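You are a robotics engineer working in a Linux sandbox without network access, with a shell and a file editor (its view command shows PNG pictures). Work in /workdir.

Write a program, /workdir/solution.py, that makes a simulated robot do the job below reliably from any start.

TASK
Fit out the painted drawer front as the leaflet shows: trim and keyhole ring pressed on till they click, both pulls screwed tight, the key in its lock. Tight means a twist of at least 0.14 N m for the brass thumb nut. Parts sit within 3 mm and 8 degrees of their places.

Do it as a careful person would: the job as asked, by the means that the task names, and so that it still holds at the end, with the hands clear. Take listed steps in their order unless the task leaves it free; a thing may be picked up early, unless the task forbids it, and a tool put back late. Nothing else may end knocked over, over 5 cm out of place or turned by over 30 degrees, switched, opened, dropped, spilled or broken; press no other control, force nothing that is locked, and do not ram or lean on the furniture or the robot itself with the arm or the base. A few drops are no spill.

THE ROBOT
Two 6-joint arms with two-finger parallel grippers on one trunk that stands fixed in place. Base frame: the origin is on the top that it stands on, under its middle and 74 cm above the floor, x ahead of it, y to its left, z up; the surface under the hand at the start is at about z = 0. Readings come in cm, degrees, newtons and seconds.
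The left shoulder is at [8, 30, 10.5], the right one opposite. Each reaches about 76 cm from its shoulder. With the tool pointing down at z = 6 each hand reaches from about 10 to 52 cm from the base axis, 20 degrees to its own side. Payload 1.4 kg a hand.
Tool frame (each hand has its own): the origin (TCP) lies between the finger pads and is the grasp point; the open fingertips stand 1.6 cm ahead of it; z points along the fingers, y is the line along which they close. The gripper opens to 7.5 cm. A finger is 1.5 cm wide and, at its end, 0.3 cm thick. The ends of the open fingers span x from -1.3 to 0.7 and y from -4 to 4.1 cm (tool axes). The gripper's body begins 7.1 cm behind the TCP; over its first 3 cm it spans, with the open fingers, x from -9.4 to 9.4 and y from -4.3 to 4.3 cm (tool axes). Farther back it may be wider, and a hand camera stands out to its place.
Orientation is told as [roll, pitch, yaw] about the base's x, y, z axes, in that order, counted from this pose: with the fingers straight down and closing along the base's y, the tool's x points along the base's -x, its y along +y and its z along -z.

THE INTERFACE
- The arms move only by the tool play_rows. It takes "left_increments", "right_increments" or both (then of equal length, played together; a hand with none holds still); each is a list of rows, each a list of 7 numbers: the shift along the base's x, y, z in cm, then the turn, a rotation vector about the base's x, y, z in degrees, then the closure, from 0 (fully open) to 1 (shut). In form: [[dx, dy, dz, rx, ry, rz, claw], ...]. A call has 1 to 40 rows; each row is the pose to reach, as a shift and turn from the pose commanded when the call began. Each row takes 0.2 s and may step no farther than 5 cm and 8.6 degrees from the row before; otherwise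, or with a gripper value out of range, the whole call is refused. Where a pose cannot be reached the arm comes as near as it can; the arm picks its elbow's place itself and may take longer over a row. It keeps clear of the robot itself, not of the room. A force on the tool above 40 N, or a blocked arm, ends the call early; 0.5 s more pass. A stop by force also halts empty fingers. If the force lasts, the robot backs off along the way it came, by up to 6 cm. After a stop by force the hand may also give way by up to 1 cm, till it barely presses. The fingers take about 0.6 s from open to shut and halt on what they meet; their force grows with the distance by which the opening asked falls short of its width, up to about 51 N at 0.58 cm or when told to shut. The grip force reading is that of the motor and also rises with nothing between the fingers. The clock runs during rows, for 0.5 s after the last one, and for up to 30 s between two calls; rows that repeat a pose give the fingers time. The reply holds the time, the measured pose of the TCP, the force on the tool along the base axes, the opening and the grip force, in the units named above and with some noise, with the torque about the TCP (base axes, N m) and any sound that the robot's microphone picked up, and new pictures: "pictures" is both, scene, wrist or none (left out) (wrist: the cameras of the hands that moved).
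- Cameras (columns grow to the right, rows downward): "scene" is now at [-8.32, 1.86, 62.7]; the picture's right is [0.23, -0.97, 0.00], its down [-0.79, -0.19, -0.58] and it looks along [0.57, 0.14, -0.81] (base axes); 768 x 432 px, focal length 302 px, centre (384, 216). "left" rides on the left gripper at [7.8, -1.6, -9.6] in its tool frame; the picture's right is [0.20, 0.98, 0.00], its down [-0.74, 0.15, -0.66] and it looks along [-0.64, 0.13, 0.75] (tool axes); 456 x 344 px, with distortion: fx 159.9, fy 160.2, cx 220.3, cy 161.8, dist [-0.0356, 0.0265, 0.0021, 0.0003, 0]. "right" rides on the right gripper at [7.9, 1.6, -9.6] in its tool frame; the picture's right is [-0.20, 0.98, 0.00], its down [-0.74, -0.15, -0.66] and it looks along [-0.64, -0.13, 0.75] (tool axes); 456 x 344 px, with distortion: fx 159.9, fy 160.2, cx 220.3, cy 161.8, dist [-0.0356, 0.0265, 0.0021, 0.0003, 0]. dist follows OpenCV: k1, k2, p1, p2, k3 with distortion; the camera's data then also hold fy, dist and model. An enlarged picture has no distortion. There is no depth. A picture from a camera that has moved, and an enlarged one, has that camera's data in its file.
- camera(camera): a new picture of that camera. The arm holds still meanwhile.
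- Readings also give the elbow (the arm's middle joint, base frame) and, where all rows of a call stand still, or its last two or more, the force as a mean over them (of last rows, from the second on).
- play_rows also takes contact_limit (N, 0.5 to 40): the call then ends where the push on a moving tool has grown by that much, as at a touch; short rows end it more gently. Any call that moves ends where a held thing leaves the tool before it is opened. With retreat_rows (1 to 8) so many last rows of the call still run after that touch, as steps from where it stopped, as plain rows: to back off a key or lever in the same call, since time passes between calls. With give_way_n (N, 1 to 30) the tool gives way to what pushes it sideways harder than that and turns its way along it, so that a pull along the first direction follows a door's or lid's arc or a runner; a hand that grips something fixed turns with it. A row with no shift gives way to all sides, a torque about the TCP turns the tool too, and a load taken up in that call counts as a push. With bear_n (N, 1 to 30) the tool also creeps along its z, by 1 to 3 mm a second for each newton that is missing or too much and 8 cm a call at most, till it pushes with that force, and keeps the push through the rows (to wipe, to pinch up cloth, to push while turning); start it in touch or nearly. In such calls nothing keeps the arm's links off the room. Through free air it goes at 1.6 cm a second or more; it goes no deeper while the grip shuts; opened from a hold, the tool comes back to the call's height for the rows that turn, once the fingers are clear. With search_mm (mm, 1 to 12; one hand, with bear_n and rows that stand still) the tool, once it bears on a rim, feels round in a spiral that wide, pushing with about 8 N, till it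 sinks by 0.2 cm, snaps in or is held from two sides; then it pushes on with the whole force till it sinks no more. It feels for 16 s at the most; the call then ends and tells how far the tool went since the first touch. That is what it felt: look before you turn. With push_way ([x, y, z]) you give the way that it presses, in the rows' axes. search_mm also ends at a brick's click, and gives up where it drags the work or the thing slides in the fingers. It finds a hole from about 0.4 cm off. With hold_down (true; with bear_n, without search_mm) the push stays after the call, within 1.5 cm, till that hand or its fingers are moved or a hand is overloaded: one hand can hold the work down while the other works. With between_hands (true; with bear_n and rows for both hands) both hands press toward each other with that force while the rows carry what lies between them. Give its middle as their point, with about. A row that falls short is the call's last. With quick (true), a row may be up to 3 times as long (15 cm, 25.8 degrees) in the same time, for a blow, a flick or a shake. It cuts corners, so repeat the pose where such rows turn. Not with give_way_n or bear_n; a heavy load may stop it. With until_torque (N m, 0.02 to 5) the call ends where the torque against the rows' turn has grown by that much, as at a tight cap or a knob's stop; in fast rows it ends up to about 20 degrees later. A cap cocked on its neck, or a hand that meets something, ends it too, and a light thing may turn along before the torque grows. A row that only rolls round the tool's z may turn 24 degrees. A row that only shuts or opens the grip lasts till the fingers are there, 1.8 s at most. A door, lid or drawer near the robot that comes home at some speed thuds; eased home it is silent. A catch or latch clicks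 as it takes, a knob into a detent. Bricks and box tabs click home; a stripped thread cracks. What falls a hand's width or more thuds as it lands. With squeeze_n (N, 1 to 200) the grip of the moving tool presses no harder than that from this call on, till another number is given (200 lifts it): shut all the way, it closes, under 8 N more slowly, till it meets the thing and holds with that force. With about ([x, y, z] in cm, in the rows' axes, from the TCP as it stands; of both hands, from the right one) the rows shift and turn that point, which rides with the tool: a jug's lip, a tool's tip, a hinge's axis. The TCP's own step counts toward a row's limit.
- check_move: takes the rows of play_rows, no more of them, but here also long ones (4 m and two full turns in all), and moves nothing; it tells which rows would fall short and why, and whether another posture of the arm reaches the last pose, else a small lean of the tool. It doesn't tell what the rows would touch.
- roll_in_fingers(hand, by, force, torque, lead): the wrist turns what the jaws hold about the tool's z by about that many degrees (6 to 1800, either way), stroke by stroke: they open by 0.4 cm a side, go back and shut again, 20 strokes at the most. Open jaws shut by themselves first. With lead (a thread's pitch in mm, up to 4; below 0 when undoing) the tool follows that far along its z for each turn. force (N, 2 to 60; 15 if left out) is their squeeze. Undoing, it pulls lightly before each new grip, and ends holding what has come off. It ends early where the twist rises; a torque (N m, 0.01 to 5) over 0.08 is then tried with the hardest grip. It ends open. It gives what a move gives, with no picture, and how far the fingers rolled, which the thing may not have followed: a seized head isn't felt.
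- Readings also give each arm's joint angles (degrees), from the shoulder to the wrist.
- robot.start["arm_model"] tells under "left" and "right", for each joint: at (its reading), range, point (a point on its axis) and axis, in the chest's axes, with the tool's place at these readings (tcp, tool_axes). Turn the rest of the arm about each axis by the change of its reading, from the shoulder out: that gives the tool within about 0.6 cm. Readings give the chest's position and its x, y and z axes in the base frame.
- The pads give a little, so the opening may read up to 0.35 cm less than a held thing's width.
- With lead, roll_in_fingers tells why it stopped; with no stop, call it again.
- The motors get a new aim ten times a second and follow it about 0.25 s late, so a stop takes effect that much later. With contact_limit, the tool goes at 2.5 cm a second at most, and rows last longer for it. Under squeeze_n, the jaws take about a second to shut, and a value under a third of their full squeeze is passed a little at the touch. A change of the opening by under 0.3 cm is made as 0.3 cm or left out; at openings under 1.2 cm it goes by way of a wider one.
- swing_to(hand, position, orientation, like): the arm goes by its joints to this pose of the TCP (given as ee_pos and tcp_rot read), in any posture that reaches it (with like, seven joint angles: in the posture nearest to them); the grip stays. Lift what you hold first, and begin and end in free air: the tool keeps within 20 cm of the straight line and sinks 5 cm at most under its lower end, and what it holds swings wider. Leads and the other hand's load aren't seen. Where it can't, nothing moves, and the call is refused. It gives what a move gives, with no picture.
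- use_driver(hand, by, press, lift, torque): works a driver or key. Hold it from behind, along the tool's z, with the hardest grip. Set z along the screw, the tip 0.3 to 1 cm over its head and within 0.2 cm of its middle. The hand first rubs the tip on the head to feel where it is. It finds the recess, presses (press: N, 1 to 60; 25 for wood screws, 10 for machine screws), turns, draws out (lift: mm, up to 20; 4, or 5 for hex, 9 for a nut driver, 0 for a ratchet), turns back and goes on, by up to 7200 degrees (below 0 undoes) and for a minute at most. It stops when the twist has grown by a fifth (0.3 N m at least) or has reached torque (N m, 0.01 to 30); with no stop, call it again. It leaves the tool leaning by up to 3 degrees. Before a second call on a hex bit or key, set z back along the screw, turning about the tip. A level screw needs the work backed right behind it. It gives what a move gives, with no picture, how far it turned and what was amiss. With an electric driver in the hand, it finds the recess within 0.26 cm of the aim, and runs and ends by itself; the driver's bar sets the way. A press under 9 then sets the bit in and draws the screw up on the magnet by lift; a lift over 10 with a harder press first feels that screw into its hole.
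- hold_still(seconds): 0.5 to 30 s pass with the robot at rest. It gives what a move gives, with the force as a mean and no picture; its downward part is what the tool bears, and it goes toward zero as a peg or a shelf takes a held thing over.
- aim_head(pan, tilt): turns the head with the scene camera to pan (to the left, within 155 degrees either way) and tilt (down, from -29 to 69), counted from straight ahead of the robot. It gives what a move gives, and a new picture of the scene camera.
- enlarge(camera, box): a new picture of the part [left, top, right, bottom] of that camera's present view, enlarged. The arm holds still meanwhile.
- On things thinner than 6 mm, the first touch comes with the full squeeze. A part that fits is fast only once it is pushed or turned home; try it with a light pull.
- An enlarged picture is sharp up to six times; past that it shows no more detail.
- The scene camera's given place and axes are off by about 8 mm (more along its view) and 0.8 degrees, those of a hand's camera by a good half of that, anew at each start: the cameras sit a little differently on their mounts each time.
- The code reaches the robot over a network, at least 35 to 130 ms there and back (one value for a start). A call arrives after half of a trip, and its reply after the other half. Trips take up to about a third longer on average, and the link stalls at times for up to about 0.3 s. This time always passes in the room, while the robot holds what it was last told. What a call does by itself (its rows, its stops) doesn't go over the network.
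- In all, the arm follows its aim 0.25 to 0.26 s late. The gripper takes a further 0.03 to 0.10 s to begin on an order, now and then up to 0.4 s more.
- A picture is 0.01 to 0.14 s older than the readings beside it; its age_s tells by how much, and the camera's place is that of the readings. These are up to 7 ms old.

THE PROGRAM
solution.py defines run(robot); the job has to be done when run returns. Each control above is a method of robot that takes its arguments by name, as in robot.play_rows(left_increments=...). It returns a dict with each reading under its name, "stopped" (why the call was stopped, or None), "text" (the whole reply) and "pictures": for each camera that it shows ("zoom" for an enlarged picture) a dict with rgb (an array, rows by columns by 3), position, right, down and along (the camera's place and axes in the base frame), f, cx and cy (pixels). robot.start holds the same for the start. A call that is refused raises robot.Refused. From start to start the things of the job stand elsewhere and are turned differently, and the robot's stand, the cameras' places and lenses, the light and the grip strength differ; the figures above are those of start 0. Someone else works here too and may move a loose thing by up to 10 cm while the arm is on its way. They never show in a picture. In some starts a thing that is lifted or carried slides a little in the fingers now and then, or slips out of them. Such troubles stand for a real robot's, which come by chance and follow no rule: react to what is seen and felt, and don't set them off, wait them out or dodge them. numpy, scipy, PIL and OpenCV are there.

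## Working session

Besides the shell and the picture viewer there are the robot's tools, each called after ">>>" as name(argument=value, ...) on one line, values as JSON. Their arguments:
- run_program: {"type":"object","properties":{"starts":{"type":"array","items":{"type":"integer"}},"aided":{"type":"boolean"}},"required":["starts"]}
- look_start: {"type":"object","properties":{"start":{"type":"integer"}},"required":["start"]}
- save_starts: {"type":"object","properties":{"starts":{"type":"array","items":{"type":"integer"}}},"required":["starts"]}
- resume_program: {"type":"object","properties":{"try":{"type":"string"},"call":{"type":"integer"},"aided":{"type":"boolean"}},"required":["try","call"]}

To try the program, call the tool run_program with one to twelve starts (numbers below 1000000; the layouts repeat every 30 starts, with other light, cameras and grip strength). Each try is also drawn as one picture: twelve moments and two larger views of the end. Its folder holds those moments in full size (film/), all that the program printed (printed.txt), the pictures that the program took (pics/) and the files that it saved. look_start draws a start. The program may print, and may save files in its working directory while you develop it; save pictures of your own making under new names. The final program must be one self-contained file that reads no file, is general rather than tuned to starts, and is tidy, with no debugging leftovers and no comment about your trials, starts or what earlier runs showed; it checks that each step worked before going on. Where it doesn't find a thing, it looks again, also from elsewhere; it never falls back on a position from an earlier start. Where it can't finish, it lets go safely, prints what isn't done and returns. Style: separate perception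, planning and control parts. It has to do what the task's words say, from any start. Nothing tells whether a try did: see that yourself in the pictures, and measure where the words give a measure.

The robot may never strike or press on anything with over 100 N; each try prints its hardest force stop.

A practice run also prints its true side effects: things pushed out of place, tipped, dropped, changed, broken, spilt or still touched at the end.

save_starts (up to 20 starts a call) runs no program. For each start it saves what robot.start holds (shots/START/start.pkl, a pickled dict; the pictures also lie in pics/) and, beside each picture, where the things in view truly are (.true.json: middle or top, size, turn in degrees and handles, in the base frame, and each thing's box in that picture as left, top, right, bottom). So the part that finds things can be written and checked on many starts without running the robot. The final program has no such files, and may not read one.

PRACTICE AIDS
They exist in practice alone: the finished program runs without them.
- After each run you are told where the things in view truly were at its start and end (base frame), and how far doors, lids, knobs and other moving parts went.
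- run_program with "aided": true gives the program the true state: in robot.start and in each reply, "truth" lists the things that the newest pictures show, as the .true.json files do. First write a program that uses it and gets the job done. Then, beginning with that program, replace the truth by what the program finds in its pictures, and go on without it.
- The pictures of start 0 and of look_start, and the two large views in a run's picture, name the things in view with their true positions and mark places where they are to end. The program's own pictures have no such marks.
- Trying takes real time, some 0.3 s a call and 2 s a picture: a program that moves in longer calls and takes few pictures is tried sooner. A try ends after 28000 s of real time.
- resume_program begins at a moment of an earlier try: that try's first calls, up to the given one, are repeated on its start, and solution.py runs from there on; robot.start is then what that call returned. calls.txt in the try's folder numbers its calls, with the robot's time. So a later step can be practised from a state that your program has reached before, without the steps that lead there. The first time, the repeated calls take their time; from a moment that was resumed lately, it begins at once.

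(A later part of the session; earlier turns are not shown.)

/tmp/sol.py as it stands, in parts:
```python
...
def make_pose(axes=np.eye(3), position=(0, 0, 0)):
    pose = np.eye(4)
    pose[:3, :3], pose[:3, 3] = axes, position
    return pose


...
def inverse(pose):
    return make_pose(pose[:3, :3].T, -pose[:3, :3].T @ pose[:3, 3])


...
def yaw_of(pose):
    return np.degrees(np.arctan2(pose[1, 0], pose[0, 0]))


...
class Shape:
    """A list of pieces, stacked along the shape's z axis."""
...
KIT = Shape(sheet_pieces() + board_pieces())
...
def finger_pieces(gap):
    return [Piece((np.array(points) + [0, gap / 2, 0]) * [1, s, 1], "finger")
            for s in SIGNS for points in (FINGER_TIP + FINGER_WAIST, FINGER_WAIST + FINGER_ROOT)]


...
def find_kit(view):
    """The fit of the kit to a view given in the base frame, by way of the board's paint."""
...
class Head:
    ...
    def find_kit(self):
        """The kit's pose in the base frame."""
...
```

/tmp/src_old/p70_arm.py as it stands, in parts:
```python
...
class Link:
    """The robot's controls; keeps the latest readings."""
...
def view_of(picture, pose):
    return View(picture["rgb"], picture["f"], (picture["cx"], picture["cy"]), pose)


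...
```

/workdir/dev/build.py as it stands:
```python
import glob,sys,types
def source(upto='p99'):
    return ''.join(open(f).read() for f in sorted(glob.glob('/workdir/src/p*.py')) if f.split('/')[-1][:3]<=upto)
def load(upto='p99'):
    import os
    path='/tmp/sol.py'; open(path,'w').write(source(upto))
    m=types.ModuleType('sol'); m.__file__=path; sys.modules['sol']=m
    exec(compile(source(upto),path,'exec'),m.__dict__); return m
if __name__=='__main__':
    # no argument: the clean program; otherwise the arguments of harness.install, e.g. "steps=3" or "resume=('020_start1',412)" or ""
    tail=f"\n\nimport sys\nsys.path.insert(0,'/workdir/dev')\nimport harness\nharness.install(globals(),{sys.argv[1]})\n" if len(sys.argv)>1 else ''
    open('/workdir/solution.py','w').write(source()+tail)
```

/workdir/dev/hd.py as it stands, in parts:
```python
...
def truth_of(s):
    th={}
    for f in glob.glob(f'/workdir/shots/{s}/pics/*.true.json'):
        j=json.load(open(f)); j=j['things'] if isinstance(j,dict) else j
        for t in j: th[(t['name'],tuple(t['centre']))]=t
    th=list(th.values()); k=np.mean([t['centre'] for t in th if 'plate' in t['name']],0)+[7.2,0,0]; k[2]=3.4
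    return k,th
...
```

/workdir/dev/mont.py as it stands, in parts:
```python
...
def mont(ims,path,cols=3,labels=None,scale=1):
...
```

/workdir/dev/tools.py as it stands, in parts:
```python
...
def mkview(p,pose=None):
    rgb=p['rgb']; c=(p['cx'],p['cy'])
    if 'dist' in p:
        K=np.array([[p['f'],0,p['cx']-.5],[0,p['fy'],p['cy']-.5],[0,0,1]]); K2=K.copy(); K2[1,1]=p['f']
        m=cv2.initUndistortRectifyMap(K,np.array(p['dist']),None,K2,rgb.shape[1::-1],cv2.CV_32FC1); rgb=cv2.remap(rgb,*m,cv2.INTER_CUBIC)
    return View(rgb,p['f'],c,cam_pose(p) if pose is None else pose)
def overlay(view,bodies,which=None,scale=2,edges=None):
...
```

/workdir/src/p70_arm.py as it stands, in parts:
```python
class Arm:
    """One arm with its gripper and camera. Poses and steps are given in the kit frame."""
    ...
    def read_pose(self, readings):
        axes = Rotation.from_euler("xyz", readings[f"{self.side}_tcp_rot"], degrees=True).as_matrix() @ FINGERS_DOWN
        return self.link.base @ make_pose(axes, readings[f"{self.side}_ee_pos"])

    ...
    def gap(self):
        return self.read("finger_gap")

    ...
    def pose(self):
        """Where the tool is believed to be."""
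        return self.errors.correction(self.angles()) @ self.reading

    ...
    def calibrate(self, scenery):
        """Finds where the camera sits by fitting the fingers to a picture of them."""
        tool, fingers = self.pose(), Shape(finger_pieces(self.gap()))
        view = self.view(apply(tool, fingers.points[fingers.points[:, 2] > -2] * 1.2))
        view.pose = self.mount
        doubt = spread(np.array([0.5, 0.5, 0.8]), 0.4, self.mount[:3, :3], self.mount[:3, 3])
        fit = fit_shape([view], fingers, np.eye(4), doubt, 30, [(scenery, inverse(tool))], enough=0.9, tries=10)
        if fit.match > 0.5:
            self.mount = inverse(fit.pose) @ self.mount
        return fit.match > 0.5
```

```bash
cd /workdir; sed -i 's/enough=0.9, tries=10/enough=1, tries=20/' src/p70_arm.py; cat > /tmp/a.py <<'E'
import sys; sys.path.insert(0,'/workdir/dev')
from hd import *
ims=[]
for s in range(8):
    L=load(16,s); k,th=truth_of(s); st=L[0][2]
    t=time.time(); f=find_kit(mkview(st['pictures']['scene'])); line=f'{s} kit {(f.pose[:3,3]-k).round(2)} yaw {yaw_of(f.pose):.1f} m{f.match:.2f} {time.time()-t:.1f}s'
    for side in ('left','right'):
        i=[i for i,(n,a,o) in enumerate(L) if a.get('camera')==side]
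        if not i: continue
        i=i[0]
        class R:
            start=st; Refused=Exception
            def enlarge(s,**a): R.box=a['box']; return L[i][2]
        link=Link(R()); link.base=make_pose(position=-k); a=Arm(link,side); link.readings=L[i-1][2]; a.reading=a.read_pose(link.readings)
        fs=S.settle; out=[]; m0=a.mount
        S.settle=lambda *x,**y: (out.append(fs(*x,**y)),out[-1])[1]
        t=time.time(); a.calibrate(KIT); S.settle=fs
        out.sort(key=lambda f:-f.match)
        line+=f'\n    {a.gap()} {a.mount[:3,3].round(2)} '+' '.join(f'{f.match:.2f}/{(inverse(f.pose)@m0)[2,3]:.2f}' for f in out[:12])
        v=view_of(L[i][2]['pictures']['zoom'],a.mount)
        if s<3: ims.append(overlay(v,[(KIT,inverse(a.pose())),(Shape(finger_pieces(a.gap())),np.eye(4))],[1],1))
    print(line)
mont(ims,'pics/o.png',3)
E
python3 /tmp/a.py
```

```text
0 kit [0.02 0.31 0.59] yaw -0.8 m0.86 0.1s
    7.5 [  8.04  -1.98 -10.03] 0.94/-10.03 0.93/-10.05 0.93/-10.10 0.93/-10.09 0.84/-10.19 0.83/-10.18 0.83/-10.19 0.83/-10.18 0.83/-10.18 0.83/-10.18 0.83/-10.19 0.52/-8.58
    7.5 [ 8.17  1.44 -9.96] 0.90/-9.96 0.90/-9.96 0.90/-9.96 0.90/-9.96 0.90/-9.96 0.90/-9.96 0.90/-9.96 0.90/-9.96 0.60/-10.38 0.60/-10.38 0.60/-10.38 0.59/-10.37
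1 kit [ 0.48 -0.64 -0.85] yaw 0.7 m0.89 0.1s
    7.5 [  8.4   -1.68 -10.11] 0.98/-10.11 0.98/-10.11 0.98/-10.11 0.98/-10.11 0.98/-10.11 0.98/-10.11 0.98/-10.11 0.98/-10.11 0.98/-10.11 0.98/-10.11 0.98/-10.11 0.98/-10.11
2 kit [-1.13  0.43  0.93] yaw 0.2 m0.86 0.1s
    7.49 [ 8.4  -1.14 -9.89] 0.98/-9.89 0.98/-9.89 0.98/-9.89 0.98/-9.89 0.98/-9.89 0.98/-9.89 0.98/-9.89 0.98/-9.89 0.98/-9.89 0.98/-9.89 0.93/-10.15 0.90/-10.10
    7.49 [ 7.47  1.14 -9.23] 0.95/-9.23 0.95/-9.23 0.95/-9.23 0.95/-9.23 0.95/-9.23 0.95/-9.23 0.95/-9.23 0.95/-9.23 0.95/-9.23 0.95/-9.23 0.95/-9.23 0.73/-9.82
3 kit [-0.47 -0.07  0.53] yaw 0.1 m0.88 0.1s
    7.5 [  8.08  -1.39 -10.25] 0.81/-10.25 0.81/-10.25 0.81/-10.25 0.81/-10.25 0.80/-10.25 0.80/-10.25 0.80/-10.25 0.79/-10.25 0.79/-10.25 0.79/-10.25 0.79/-10.25 0.79/-10.25
    7.5 [ 8.73  2.12 -9.85] 0.90/-9.85 0.90/-9.85 0.90/-9.85 0.90/-9.85 0.90/-9.85 0.90/-9.85 0.90/-9.85 0.90/-9.85 0.49/-9.08 0.49/-9.08 0.49/-9.08 0.49/-9.08
4 kit [-0.   -0.74  0.68] yaw 0.1 m0.87 0.1s
5 kit [-1.88  0.58  0.72] yaw -0.2 m0.87 0.1s
6 kit [ 0.5   0.25 -1.04] yaw 0.5 m0.88 0.1s
    7.49 [ 7.76 -1.89 -9.56] 0.98/-9.56 0.98/-9.55 0.98/-9.55 0.98/-9.56 0.98/-9.55 0.98/-9.55 0.98/-9.56 0.98/-9.56 0.98/-9.55 0.98/-9.55 0.98/-9.55 0.98/-9.55
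7 kit [-0.81  0.1  -1.16] yaw 0.3 m0.86 0.2s
    7.49 [ 7.52 -1.77 -9.37] 0.93/-9.37 0.93/-9.37 0.93/-9.37 0.93/-9.37 0.93/-9.37 0.93/-9.37 0.93/-9.37 0.93/-9.37 0.93/-9.37 0.93/-9.37 0.93/-9.37 0.93/-9.37
    7.49 [ 7.64  1.72 -9.41] 0.95/-9.41 0.95/-9.41 0.95/-9.41 0.95/-9.41 0.95/-9.41 0.95/-9.41 0.95/-9.41 0.95/-9.41 0.95/-9.41 0.95/-9.41 0.95/-9.41 0.79/-9.88
```

```bash
cd /workdir; python3 dev/build.py "steps=3"; python3 -m pyflakes solution.py 2>&1 | head
```

```text
python3.13: No module named pyflakes
```

>>> run_program(starts=[0,5], aided=true)

```text
start 0: the program ran to its end; ended at 146 s after 126 calls; force stops 0; side effects: none; picture: runs/018_start0/film.png
truly, at the start (base frame, cm): brass back plate middle [22.0, 36.5, 2.9], turned -90.0 degrees; brass bail pull middle [28.1, 35.5, 2.2], turned -90.0 degrees; brass back plate middle [22.0, -32.5, 2.9], turned -90.0 degrees; brass bail pull middle [28.1, -31.5, 2.2], turned -90.0 degrees; drawer key middle [49.5, -36.5, 4.3], turned -90.0 degrees; long moulding middle [43.8, 2.0, 2.1], turned -90.0 degrees; short moulding middle [40.0, 31.0, 2.1], turned -90.0 degrees; left carved leaf middle [35.6, 39.8, 2.0], turned 154.0 degrees; corner rosette middle [42.9, 25.6, 2.1], turned 111.0 degrees; corner rosette middle [49.3, 33.5, 2.1], turned -90.0 degrees; brass thumb nut middle [44.5, 35.5, 2.6], turned 90.0 degrees; brass thumb nut middle [27.9, 46.6, 1.1], turned 173.0 degrees; long moulding middle [48.6, 2.0, 2.1], turned -90.0 degrees; short moulding middle [14.6, -20.5, 0.7], turned -170.0 degrees; right carved leaf middle [38.1, -38.1, 2.0], turned -33.0 degrees; corner rosette middle [44.0, -24.0, 2.1], turned 53.0 degrees
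truly, at the end (base frame, cm): brass back plate middle [22.0, 36.5, 2.9], turned -90.0 degrees; brass bail pull middle [28.1, 35.5, 2.2], turned -90.0 degrees; brass back plate middle [22.0, -32.5, 2.9], turned -90.0 degrees; brass bail pull middle [28.1, -31.5, 2.2], turned -90.0 degrees; drawer key middle [49.5, -36.5, 4.3], turned -90.0 degrees; long moulding middle [36.3, 2.0, 4.1], turned -90.0 degrees; short moulding middle [40.0, 31.0, 2.1], turned -90.0 degrees; left carved leaf middle [35.6, 39.7, 2.0], turned 154.0 degrees; corner rosette middle [42.9, 25.6, 2.1], turned 111.0 degrees; corner rosette middle [49.3, 33.5, 2.1], turned -90.0 degrees; brass thumb nut middle [44.5, 35.5, 2.6], turned 90.0 degrees; brass thumb nut middle [27.9, 46.6, 1.1], turned 173.0 degrees; long moulding middle [22.1, 2.0, 4.1], turned -90.0 degrees; short moulding middle [29.2, 24.1, 4.1], turned -90.0 degrees; right carved leaf middle [38.1, -38.1, 2.0], turned -33.0 degrees; corner rosette middle [44.0, -24.0, 2.1], turned 53.0 degrees
Stopped, as the trial ends here. Not fitted: 1 x short moulding, 4 x rosette, 1 x left leaf, 1 x right leaf, 1 x keyhole ring, 2 x back plate, 2 x bail, 4 x thumb nut, 1 x key.
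setbacks 0 t 146 calls 126 cpu 15 rss 188

start 5: the program ran to its end; ended at 122 s after 121 calls; force stops 0; side effects: none; picture: runs/018_start5/film.png
truly, at the start (base frame, cm): brass back plate middle [22.0, 16.5, 2.9], turned -90.0 degrees; brass bail pull middle [28.1, 15.5, 2.2], turned -90.0 degrees; brass back plate middle [22.0, -52.5, 2.9], turned -90.0 degrees; brass bail pull middle [28.1, -51.5, 2.2], turned -90.0 degrees; drawer key middle [49.5, -56.5, 4.3], turned -90.0 degrees; long moulding middle [43.8, -18.0, 2.1], turned -90.0 degrees; short moulding middle [40.0, 11.0, 2.1], turned -90.0 degrees; left carved leaf middle [37.3, 20.5, 2.0], turned -90.0 degrees; corner rosette middle [48.5, 7.0, 2.1], turned -90.0 degrees; corner rosette middle [49.3, 13.5, 2.1], turned -90.0 degrees; brass thumb nut middle [54.1, 26.6, 1.1], turned -164.0 degrees; brass thumb nut middle [29.8, 25.4, 1.2], turned 51.0 degrees; long moulding middle [48.6, -18.0, 2.1], turned -90.0 degrees; short moulding middle [15.4, -54.7, 1.4], turned 146.0 degrees; right carved leaf middle [37.8, -58.4, 2.0], turned 29.0 degrees; corner rosette middle [48.5, -43.0, 2.1], turned -90.0 degrees
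truly, at the end (base frame, cm): brass back plate middle [22.0, 16.5, 2.9], turned -90.0 degrees; brass bail pull middle [28.1, 15.5, 2.2], turned -90.0 degrees; brass back plate middle [22.0, -52.5, 2.9], turned -90.0 degrees; brass bail pull middle [28.1, -51.5, 2.2], turned -90.0 degrees; drawer key middle [49.5, -56.5, 4.3], turned -90.0 degrees; long moulding middle [36.3, -18.0, 4.1], turned -90.0 degrees; short moulding middle [29.2, 4.1, 4.1], turned -90.0 degrees; left carved leaf middle [37.3, 20.5, 2.0], turned -90.0 degrees; corner rosette middle [48.5, 7.0, 2.1], turned -90.0 degrees; corner rosette middle [49.3, 13.5, 2.1], turned -90.0 degrees; brass thumb nut middle [54.1, 26.6, 1.1], turned -164.0 degrees; brass thumb nut middle [29.8, 25.4, 1.2], turned 51.0 degrees; long moulding middle [22.1, -18.0, 4.1], turned -90.0 degrees; short moulding middle [15.3, -54.7, 1.4], turned 146.0 degrees; right carved leaf middle [37.8, -58.4, 2.0], turned 29.0 degrees; corner rosette middle [48.5, -43.0, 2.1], turned -90.0 degrees
Stopped, as the trial ends here. Not fitted: 1 x short moulding, 4 x rosette, 1 x left leaf, 1 x right leaf, 1 x keyhole ring, 2 x back plate, 2 x bail, 4 x thumb nut, 1 x key.
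setbacks 0 t 122 calls 121 cpu 12 rss 200
```

```bash
cd /workdir; cut -c1-210 runs/018_start0/trace.txt; sed -n 3,24p runs/018_start5/trace.txt | cut -c1-150
```

```text
   0      0     0 kit [29.22  2.31  3.4 ] y-1 t0 m0.86
   0      0     0 ===== long moulding cpu 1 rss 108
   1      3     2  travel left [-4.51 47.   17.47] y46 l25 miss [-0.04 -0.05 -0.1 ] 3s
   2      5     4  travel right [ -2.94 -51.82  17.59] y-44 l25 miss [ 0.08 -0.04  0.02] 2s
   7      6     8 overview m0.91 [1521  612]
   7      6    14 survey: 
       long moulding [14.66 -0.   -2.03] y-180 t1 q0.98 
       short moulding [-14.57 -22.49  -3.37] y-170 t1 q0.97 
       long moulding [19.48  0.   -2.04] y180 t1 q0.97 
       short moulding [10.87 29.07 -2.07] y-90 t1 q0.96 
       keyhole ring [20.35 38.52 -2.03] y-131 t1 q0.93 
       right leaf [  9.   -40.26  -2.08] y56 t1 q0.93 
       thumb nut [15.47 33.62 -2.13] y-152 t1 q0.93 
       bail [ 1.05 33.55 -1.6 ] y0 t1 q0.93 
       bail [  1.03 -33.54  -1.58] y-0 t1 q0.92 
       left leaf [ 6.5  37.84 -2.06] y-117 t1 q0.89 
       back plate [-7.21 34.48 -1.19] y180 t0 q0.88 
       thumb nut [ 15.45 -39.12  -2.14] y140 t1 q0.87 
       thumb nut [ 15.45 -33.58  -2.13] y155 t1 q0.87 
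       back plate [ -7.2  -34.48  -1.2 ] y-180 t1 q0.86 
       rosette [20.18 31.52 -2.02] y-133 t1 q0.86 
       thumb nut [-1.69 43.56 -1.84] y-114 t122 q0.86 
       rosette [ 14.85 -26.01  -2.03] y145 t0 q0.85 
       rosette [13.74 23.62 -2.04] y-115 t0 q0.84 
       rosette [ 22.57 -26.93  -2.14] y9 t40 q0.63 
       lost: [] known 20
   7      6    14 plan long moulding [14.66 -0.   -2.03] y-180 t1 q0.98 left cost 2.7 take [14.63  0.18 -0.26] y-90 l8 -> seat [7.1 0.  0. ] y180 t0 [7.1  0.19 1.77] y-90 l8 0.1s
   8     16    20  travel left [ 1.45 14.65  9.24] y-20 l11 miss [-0.08  0.12  0.38] 10s
   9     16    21 calibrate left [ 8.09 -1.97 -9.94] m0.92
  10     16    22   look loc[ 0.07  0.45 -0.27 -0.85  0.91  0.91] m0.95
  11     20    24  travel left [14.88  0.21  4.65] y-90 l8 miss [ 0.25  0.02 -0.07] 4s
  13     20    26   measure loc[-0.35 -0.12 -0.    0.78  0.06  0.17] m0.92 -> long moulding [14.59 -0.03 -1.98] y180 t1 q0.94 d [-0.07 -0.03  0.05 -0.34  1.5  -0.07]
  13     20    26 plan long moulding [14.59 -0.03 -1.98] y180 t1 q0.94 left cost 1.0 take [14.61  0.17 -0.21] y-90 l8 -> seat [7.1 0.  0. ] y180 t0 [7.1  0.19 1.77] y-90 l8 0.1s
  16     22    28   measure loc[-0.1  -0.13  0.06  0.02 -0.06 -0.3 ] m0.91 -> long moulding [14.59 -0.02 -1.99] y180 t0 q0.94 d [ 0.01  0.01 -0.01  0.04 -0.15 -0.03]
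  20     26    33   set_gap 0.00 [14.71  0.15  0.06] y-90 l8 F[-0.6  0.3  0.2] M[0.02 0.   0.  ] gap1.51 g51.0 s[-0.03  0.04 -0.29]
  23     28    36   watch loc[ 0.   -0.01  0.02  0.01  0.01  0.08] m0.91 dH [ 0.09 -0.02  0.15  0.22 -0.87  0.18] m0.84
  24     30    38  travel left [7.07 0.39 4.13] y-90 l8 miss [-0.08  0.19 -0.48] 2s
  26     30    39   watch loc[ 0.02  0.1  -0.14  0.27  0.2   0.09] m0.92 dH [ 0.01 -0.01 -0.03 -0.15 -0.99 -0.06] m0.85 err [-0.04  0.3   2.09  0.26 -0.06 -0.  ]
  29     31    41   watch loc[ 0.02  0.02  0.06 -0.   -0.06  0.01] m0.91 dH [-0.   -0.01 -0.01  0.01  0.06 -0.  ] m0.84 err [-0.    0.01  1.47 -0.1  -0.41  0.01]
  30     33    48   sink [-0.02 -0.03  0.37 -0.27 -0.52  0.01] F[-0.3 -0.3  1.3] M[-0.04 -0.14 -0.04] gap1.51 g50.8 s[ 0.04  0.01 -0.48]
  32     33    49   watch loc[-0.07 -0.02 -0.    0.09 -0.03 -0.11] m0.90 dH [-0.01 -0.   -0.   -0.03  0.19  0.07] m0.84 err [ 0.02 -0.04  0.42 -0.17 -0.29  0.03]
  33     37    69    HEARD snap stopped in row 4 (left hand): it sank and bears again, or is held from two sides; the commanded pose is now the measured one
  33     37    69   FEEL [-0.14 -0.01 -0.38 -0.37 -0.56 -0.18] F[ 0.3 -0.2 -1.6] M[0.04 0.06 0.03] gap1.51 g50.8 s[-0. -0. -0.] {'stopped': 'stopped in row 4 (left hand): it sank and bears again, or is held fro
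  33     37    69   press 31 clicked True [0. 0. 0.] F[ 0.3 -0.2 -1.6] M[0.04 0.06 0.03] gap1.51 g50.8 s[-0. -0. -0.]
  34     38    71   set_gap 2.36 [7.03 0.14 1.96] y-90 l8 F[-0.2  0.6  0. ] M[ 0.02 -0.03 -0.01] gap2.3 g0.0 s[-0.    0.01  0.01]
  37     39    73   measure loc[-0.    0.02 -0.03  0.07  0.02  0.08] m0.92 -> long moulding [7.09 0.03 0.08] y-180 t1 q0.88 d [-0.01  0.03  0.08  0.24 -0.78  0.04]
  37     39    73 ===== long moulding cpu 9 rss 188
  37     39    73 plan long moulding [19.48  0.   -2.04] y180 t1 q0.97 left cost 3.4 take [19.45  0.32 -0.22] y-90 l15 -> seat [-7.1  0.   0. ] y180 t0 [-7.1   0.32  1.81] y-90 l15 0.1s
  38     42    75  travel left [19.34  0.22  5.19] y-91 l17 miss [-0.14 -0.06  0.4 ] 3s
  40     42    76   measure loc[-0.1  -0.14  0.09 -0.08  0.05 -0.22] m0.83 -> long moulding [19.39 -0.03 -2.  ] y180 t0 q0.96 d [-0.09 -0.03  0.03 -0.22  1.42 -0.05]
  40     42    76 plan long moulding [19.39 -0.03 -2.  ] y180 t0 q0.96 left cost 3.4 take [19.41  2.3  -0.2 ] y-90 l15 -> seat [-7.1  0.   0. ] y180 t0 [-7.1   2.32  1.81] y-90 l15 0.0s
  41     43    77  travel left [19.3   2.38  4.18] y-91 l17 miss [-0.13  0.06 -0.61] 1s
  43     43    78   measure loc[ 0.02 -0.   -0.01  0.    0.04 -0.02] m0.84 -> long moulding [19.39 -0.02 -2.01] y180 t1 q0.93 d [-0.    0.01 -0.01  0.01  0.15 -0.03]
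  43     43    78 plan long moulding [19.39 -0.02 -2.01] y180 t1 q0.93 left cost 3.4 take [19.41  2.31 -0.21] y-90 l15 -> seat [-7.1  0.   0. ] y180 t0 [-7.1   2.32  1.81] y-90 l15 0.1s
  46     44    81   measure loc[ 0.04  0.01 -0.   -0.06  0.    0.02] m0.82 -> long moulding [19.4  -0.04 -2.02] y180 t1 q0.90 d [ 0.01 -0.03 -0.01 -0.04  0.07 -0.01]
  48     47    83   set_gap 0.00 [19.46  2.28 -0.18] y-90 l15 F[-1.5  0.6 -0.5] M[ 0.01 -0.03 -0.02] gap1.51 g50.9 s[0.02 0.02 0.04]
  51     48    86   watch loc[ 0.   -0.    0.01  0.    0.04  0.01] m0.83 dH [ 0.04  0.03 -0.03  0.17 -0.97  0.02] m0.86
  52     53    92  travel left [-7.12  2.42  4.36] y-89 l15 miss [-0.05  0.12 -0.28] 4s
  54     53    93   watch loc[-0.03 -0.04 -0.16  0.28  0.21  0.  ] m0.89 dH [-0.03 -0.06  0.   -0.72  1.61 -0.21] m0.77 err [-0.02  0.08  2.3  -0.1   2.26  0.  ]
  57     54    96   watch loc[ 0.05  0.01 -0.02  0.02  0.04  0.04] m0.87 dH [ 0.01  0.    0.   -0.02 -0.38  0.03] m0.79 err [-0.05  0.04  1.11  0.13 -0.21 -0.37]
  60     55    98   watch loc[ 0.    0.    0.02  0.01 -0.05 -0.08] m0.86 dH [-0.    0.    0.01  0.04  0.05  0.03] m0.80 err [-0.01 -0.04  1.07 -0.25 -0.34 -0.1 ]
  61     57   103   sink [-0.01 -0.08  0.58 -0.45 -0.41  0.13] F[0.4 0.3 5.3] M[-0.02  0.02 -0.08] gap1.51 g51.2 s[ 0.03  0.06 -0.68]
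  63     57   104   watch loc[-0.04 -0.01  0.02 -0.02  0.01 -0.07] m0.86 dH [-0.02  0.01 -0.    0.04  0.34 -0.03] m0.78 err [-0.02 -0.1   0.62 -0.42  0.01  0.  ]
  64     74   201   FEEL [-0.19 -0.11 -0.67  0.06 -1.06  0.09] F[0.9 2.5 7.9] M[ 0.02  0.12 -0.17] gap1.51 g50.4 s[-0.   -0.   -1.13] {'stopped': None}
  66     74   202   watch loc[ 0.11  0.09  0.03  0.09 -0.2   0.13] m0.85 dH [-0.03  0.03  0.15 -0.1   1.72 -0.29] m0.81 err [-0.   -0.07  0.14 -0.34  0.48 -0.03]
  67     75   208    HEARD snap 
  67     75   208   press 31 clicked True [-0.09  0.01 -0.14] F[ 0.3  3.3 15.8] M[ 0.09  0.24 -0.12] gap1.51 g51.3 s[ 0.09 -0.01 -1.99]
  69     77   215   set_gap 2.36 [-7.45  2.08  1.76] y-90 l15 F[-0.3  1.1 -0.3] M[ 0.03 -0.02 -0.01] gap2.32 g0.0 s[0.25 0.17 0.05]
  72     78   217   measure loc[-0.01 -0.02 -0.09  0.04  0.05 -0.03] m0.86 -> long moulding [-7.09 -0.04  0.02] y-180 t1 q0.80 d [ 0.01 -0.04  0.02 -0.49  0.88  0.02]
  72     78   217 ===== short moulding cpu 11 rss 188
  72     78   217 plan short moulding [-14.57 -22.49  -3.37] y-170 t1 q0.97 left cost 4.7 take [-15.16 -19.24  -1.55] y-81 l15 -> seat [ 0.  22.1  0. ] y-90 t0 [-3.32 22.1   1.81] y-0 l15 0.1s
  73     82   219  travel left [-15.46 -19.32   3.99] y-81 l15 miss [-0.22 -0.08  0.46] 3s
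  75     82   221   measure loc[ 0.27 -0.07 -0.52  0.21 -0.1   0.  ] m0.74 -> short moulding [-14.38 -22.67  -3.61] y-170 t1 q0.94 d [ 0.19 -0.17 -0.24 -1.13  1.86 -0.15]
  75     82   221 plan short moulding [-14.38 -22.67  -3.61] y-170 t1 q0.94 left cost 9.2 take [-14.92 -19.28  -1.48] y-80 l16 -> seat [ 0.  22.1  0. ] y-90 t0 [-3.41 22.1   2.16] y-0 l15 0.1s
  78     84   223   measure loc[-0.03 -0.06 -0.09 -0.07 -0.15 -0.31] m0.74 -> short moulding [-14.32 -22.69  -3.6 ] y-171 t1 q0.92 d [ 0.06 -0.02  0.01 -0.07 -0.09 -0.1 ]
  80     86   225   set_gap 0.00 [-14.96 -19.29  -1.56] y-80 l16 F[-0.1  0.3  0. ] M[ 0.   -0.03  0.  ] gap1.51 g51.0 s[ 0.    0.   -0.01]
  83     88   228   watch loc[-0.01 -0.08 -0.08 -0.11  0.11 -0.09] m0.67 dH [-0.09 -0.01  0.03 -0.09 -0.11  0.04] m0.83
  84     93   236  travel left [-3.59 21.99  5.28] y-0 l15 miss [-0.06 -0.13  0.39] 5s
  86     93   237   watch loc[-0.03 -0.08 -0.06 -0.44  0.08 -0.2 ] m0.82 dH [ 0.06  0.02 -0.05 -0.1  -0.12  0.02] m0.77 err [-0.12 -0.2   3.16 -0.69 -0.41 -0.38]
  89     94   241   watch loc[-0.    0.   -0.02 -0.12  0.02  0.  ] m0.82 dH [ 0.01 -0.01 -0.01 -0.33 -0.06 -0.1 ] m0.78 err [ 0.06 -0.07  1.17 -0.78 -0.39 -0.03]
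  92     95   243   watch loc[ 0.06  0.06  0.03 -0.08 -0.08  0.26] m0.82 dH [-0.01  0.    0.02 -0.72 -0.14 -0.02] m0.77 err [ 0.1   0.22  0.99 -0.35 -0.39  0.57]
  95     96   245   watch loc[ 0.    0.02 -0.02  0.01  0.02 -0.05] m0.82 dH [-0.   -0.02 -0.    0.09 -0.04 -0.06] m0.76 err [-0.06  0.04  0.86  0.01  0.23 -0.09]
  96     98   250   sink [ 0.02 -0.04  0.49 -0.03 -0.01 -0.08] F[-0.1  0.3  5.5] M[ 0.02 -0.01 -0.04] gap1.51 g50.7 s[-0.02  0.02 -0.6 ]
  98     98   251   watch loc[-0.03 -0.01  0.   -0.02  0.04 -0.07] m0.82 dH [ 0.01 -0.    0.04 -0.43 -0.9   0.16] m0.76 err [ 0.02 -0.04  0.55 -0.51 -0.89 -0.  ]
  99    116   336   FEEL [ 0.03  0.01 -0.08  0.03 -0.9  -0.39] F[-3.1  0.7  8.7] M[ 0.   -0.06  0.  ] gap1.51 g51.2 s[-0.   -0.   -1.24] {'stopped': None}
 101    116   337   watch loc[-0.02 -0.01  0.03 -0.03 -0.05 -0.15] m0.81 dH [-0.04 -0.    0.12  0.11 -1.23  0.03] m0.78 err [ 0.05 -0.09  0.67 -0.43 -3.06 -0.54]
 105    118   345   watch loc[-0.01 -0.01 -0.04 -0.04 -0.01  0.05] m0.82 dH [ 0.03 -0.01 -0.02 -0.16 -0.12 -0.14] m0.78 err [ 0.16 -0.06  0.89 -0.02 -0.21 -0.11]
 108    119   347   watch loc[ 0.   -0.02 -0.03 -0.01 -0.   -0.1 ] m0.82 dH [ 0.02 -0.01 -0.02 -0.33 -0.02 -0.02] m0.78 err [ 0.01  0.02  0.97 -0.26  0.15  0.01]
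 109    120   352   sink [ 0.02 -0.01  0.46 -0.24  0.09  0.05] F[-0.1  0.3  4. ] M[ 0.   -0.03 -0.02] gap1.51 g50.7 s[-0.02 -0.01 -0.57]
 111    120   353   watch loc[ 0.01  0.04  0.01  0.01 -0.04  0.11] m0.82 dH [-0.05  0.    0.1  -0.09 -0.97  0.05] m0.74 err [-0.01  0.    0.59 -0.36 -0.88  0.24]
 112    133   415    HEARD None stopped in row 4 (left hand): it sank and bears again, or is held from two sides; the commanded pose is now the measured one
 112    133   415   FEEL [ 0.19 -0.05 -0.56  1.8   1.04 -0.16] F[-0.5 -1.5 -0.4] M[ 0.04 -0.01 -0.04] gap1.51 g51.2 s[-0. -0. -0.] {'stopped': 'stopped in row 4 (left hand): it sank and bears again, or is held 
 114    133   417   watch loc[ 0.    0.04 -0.01 -0.02 -0.03  0.08] m0.79 dH [-0.09 -0.02  0.18  0.64 -1.32 -0.09] m0.76 err [ 0.05 -0.01  0.15  2.05 -1.14  0.04]
 117    136   433    HEARD snap 
 117    136   433   press 31 clicked True [ 0.03  0.01 -0.29] F[-1.1 -0.1 19.5] M[-0.14  0.1   0.07] gap1.51 g51.1 s[-0.04 -0.01 -1.88]
 119    138   440   set_gap 2.36 [-3.21 22.06  1.66] y-0 l11 F[-0.7 -0.1  0.3] M[0.   0.01 0.  ] gap2.32 g0.0 s[0.05 0.04 0.19]
 122    139   442   measure loc[-0.03 -0.01 -0.02 -0.06  0.04  0.02] m0.81 -> short moulding [ 0.05 22.09 -0.03] y-90 t1 q0.84 d [ 0.05 -0.01 -0.03 -0.49 -0.28  0.14]
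 122    139   442 PRINT Stopped, as the trial ends here. Not fitted: 1 x short moulding, 4 x rosette, 1 x left leaf, 1 x right leaf, 1 x keyhole ring, 2 x back plate, 2 x bail, 4 x thumb nut, 1 x key.
 122    139   442 BACK OFF left F[-0.9 -0.5  0.6] M[-0.01 -0.02  0.  ] gap2.32 g0.0 s[-0.11  0.06  0.41]
 124    142   444   set_gap 3.32 [-2.9  21.88  4.79] y-0 l12 F[0.  0.9 0.1] M[ 0.02  0.01 -0.02] gap3.33 g0.0 s[0.01 0.   0.07]
 126    146   447  travel left [-3.39 47.24 17.48] y47 l25 miss [-0.03 -0.12  0.2 ] 3s
   1      3     2  travel left [-1.94 66.77 17.56] y45 l25 miss [ 0.17 -0.07 -0.01] 3s
   2      6     5  travel right [ -1.92 -32.09  17.56] y-45 l25 miss [-0.11 -0.09 -0.  ] 3s
   9      7    10 overview m0.92 [1332  978]
   9      7    14 survey: 
       long moulding [14.65 -0.02 -2.01] y180 t1 q0.97 
       keyhole ring [20.37 38.5  -2.02] y-142 t1 q0.96 
       short moulding [10.87 29.02 -2.06] y-90 t0 q0.96 
       long moulding [19.47 -0.03 -2.01] y180 t1 q0.95 
       bail [ 1.06 33.52 -1.59] y0 t1 q0.94 
       left leaf [ 8.2  38.6  -2.06] y0 t0 q0.92 
       thumb nut [ 0.73 43.47 -3.53] y-160 t1 q0.91 
       back plate [-7.21 34.48 -1.17] y180 t1 q0.90 
       thumb nut [ 14.85 -38.15  -2.14] y129 t0 q0.88 
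       rosette [ 20.18 -31.54  -2.03] y141 t1 q0.86 
       rosette [19.35 25.   -2.04] y-179 t0 q0.85 
       rosette [20.17 31.5  -2.02] y-134 t1 q0.84 
       rosette [ 19.35 -25.03  -2.02] y137 t0 q0.82 
       right leaf [  8.68 -40.47  -2.02] y119 t1 q0.75 
       thumb nut [24.77 43.49 -1.87] y-98 t112 q0.66 
       thumb nut [ 23.65 -37.88  -3.53] y125 t1 q0.53 
       lost: [] known 17
   9      7    14 plan long moulding [14.65 -0.02 -2.01] y180 t1 q0.97 right cost 2.4 take [14.61 -0.07 -0.31] y90 l1 -> seat [7.1 0.  0. ] y180 t0 [ 
```

```bash
cd /workdir && wc -l src/*.py dev/*.py && ls runs | tail
```

```text
    13 src/p00_head.py
    94 src/p10_geometry.py
    98 src/p20_shapes.py
   151 src/p25_kit.py
    85 src/p27_parts.py
   109 src/p28_bench.py
   303 src/p30_vision.py
   216 src/p35_finding.py
    90 src/p50_kinematics.py
    74 src/p55_errors.py
   255 src/p60_planning.py
    93 src/p65_link.py
   163 src/p70_arm.py
   336 src/p80_hand.py
   158 src/p90_job.py
    49 dev/ba.py
    47 dev/ba2.py
    71 dev/base.py
    12 dev/build.py
    23 dev/exp.py
    85 dev/exp2.py
   142 dev/harness.py
    22 dev/hd.py
    26 dev/m1.py
    20 dev/m2.py
    17 dev/m3.py
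    17 dev/m4.py
    25 dev/m5.py
     5 dev/m6.py
    62 dev/m7.py
    41 dev/m8.py
   102 dev/m9.py
    10 dev/mont.py
    13 dev/ortho.py
    36 dev/plan_test.py
     9 dev/stitch.py
     6 dev/t.py
    51 dev/tools.py
  3129 total
016_start1
016_start2
016_start3
016_start4
016_start5
016_start6
016_start7
017_start12
018_start0
018_start5
```

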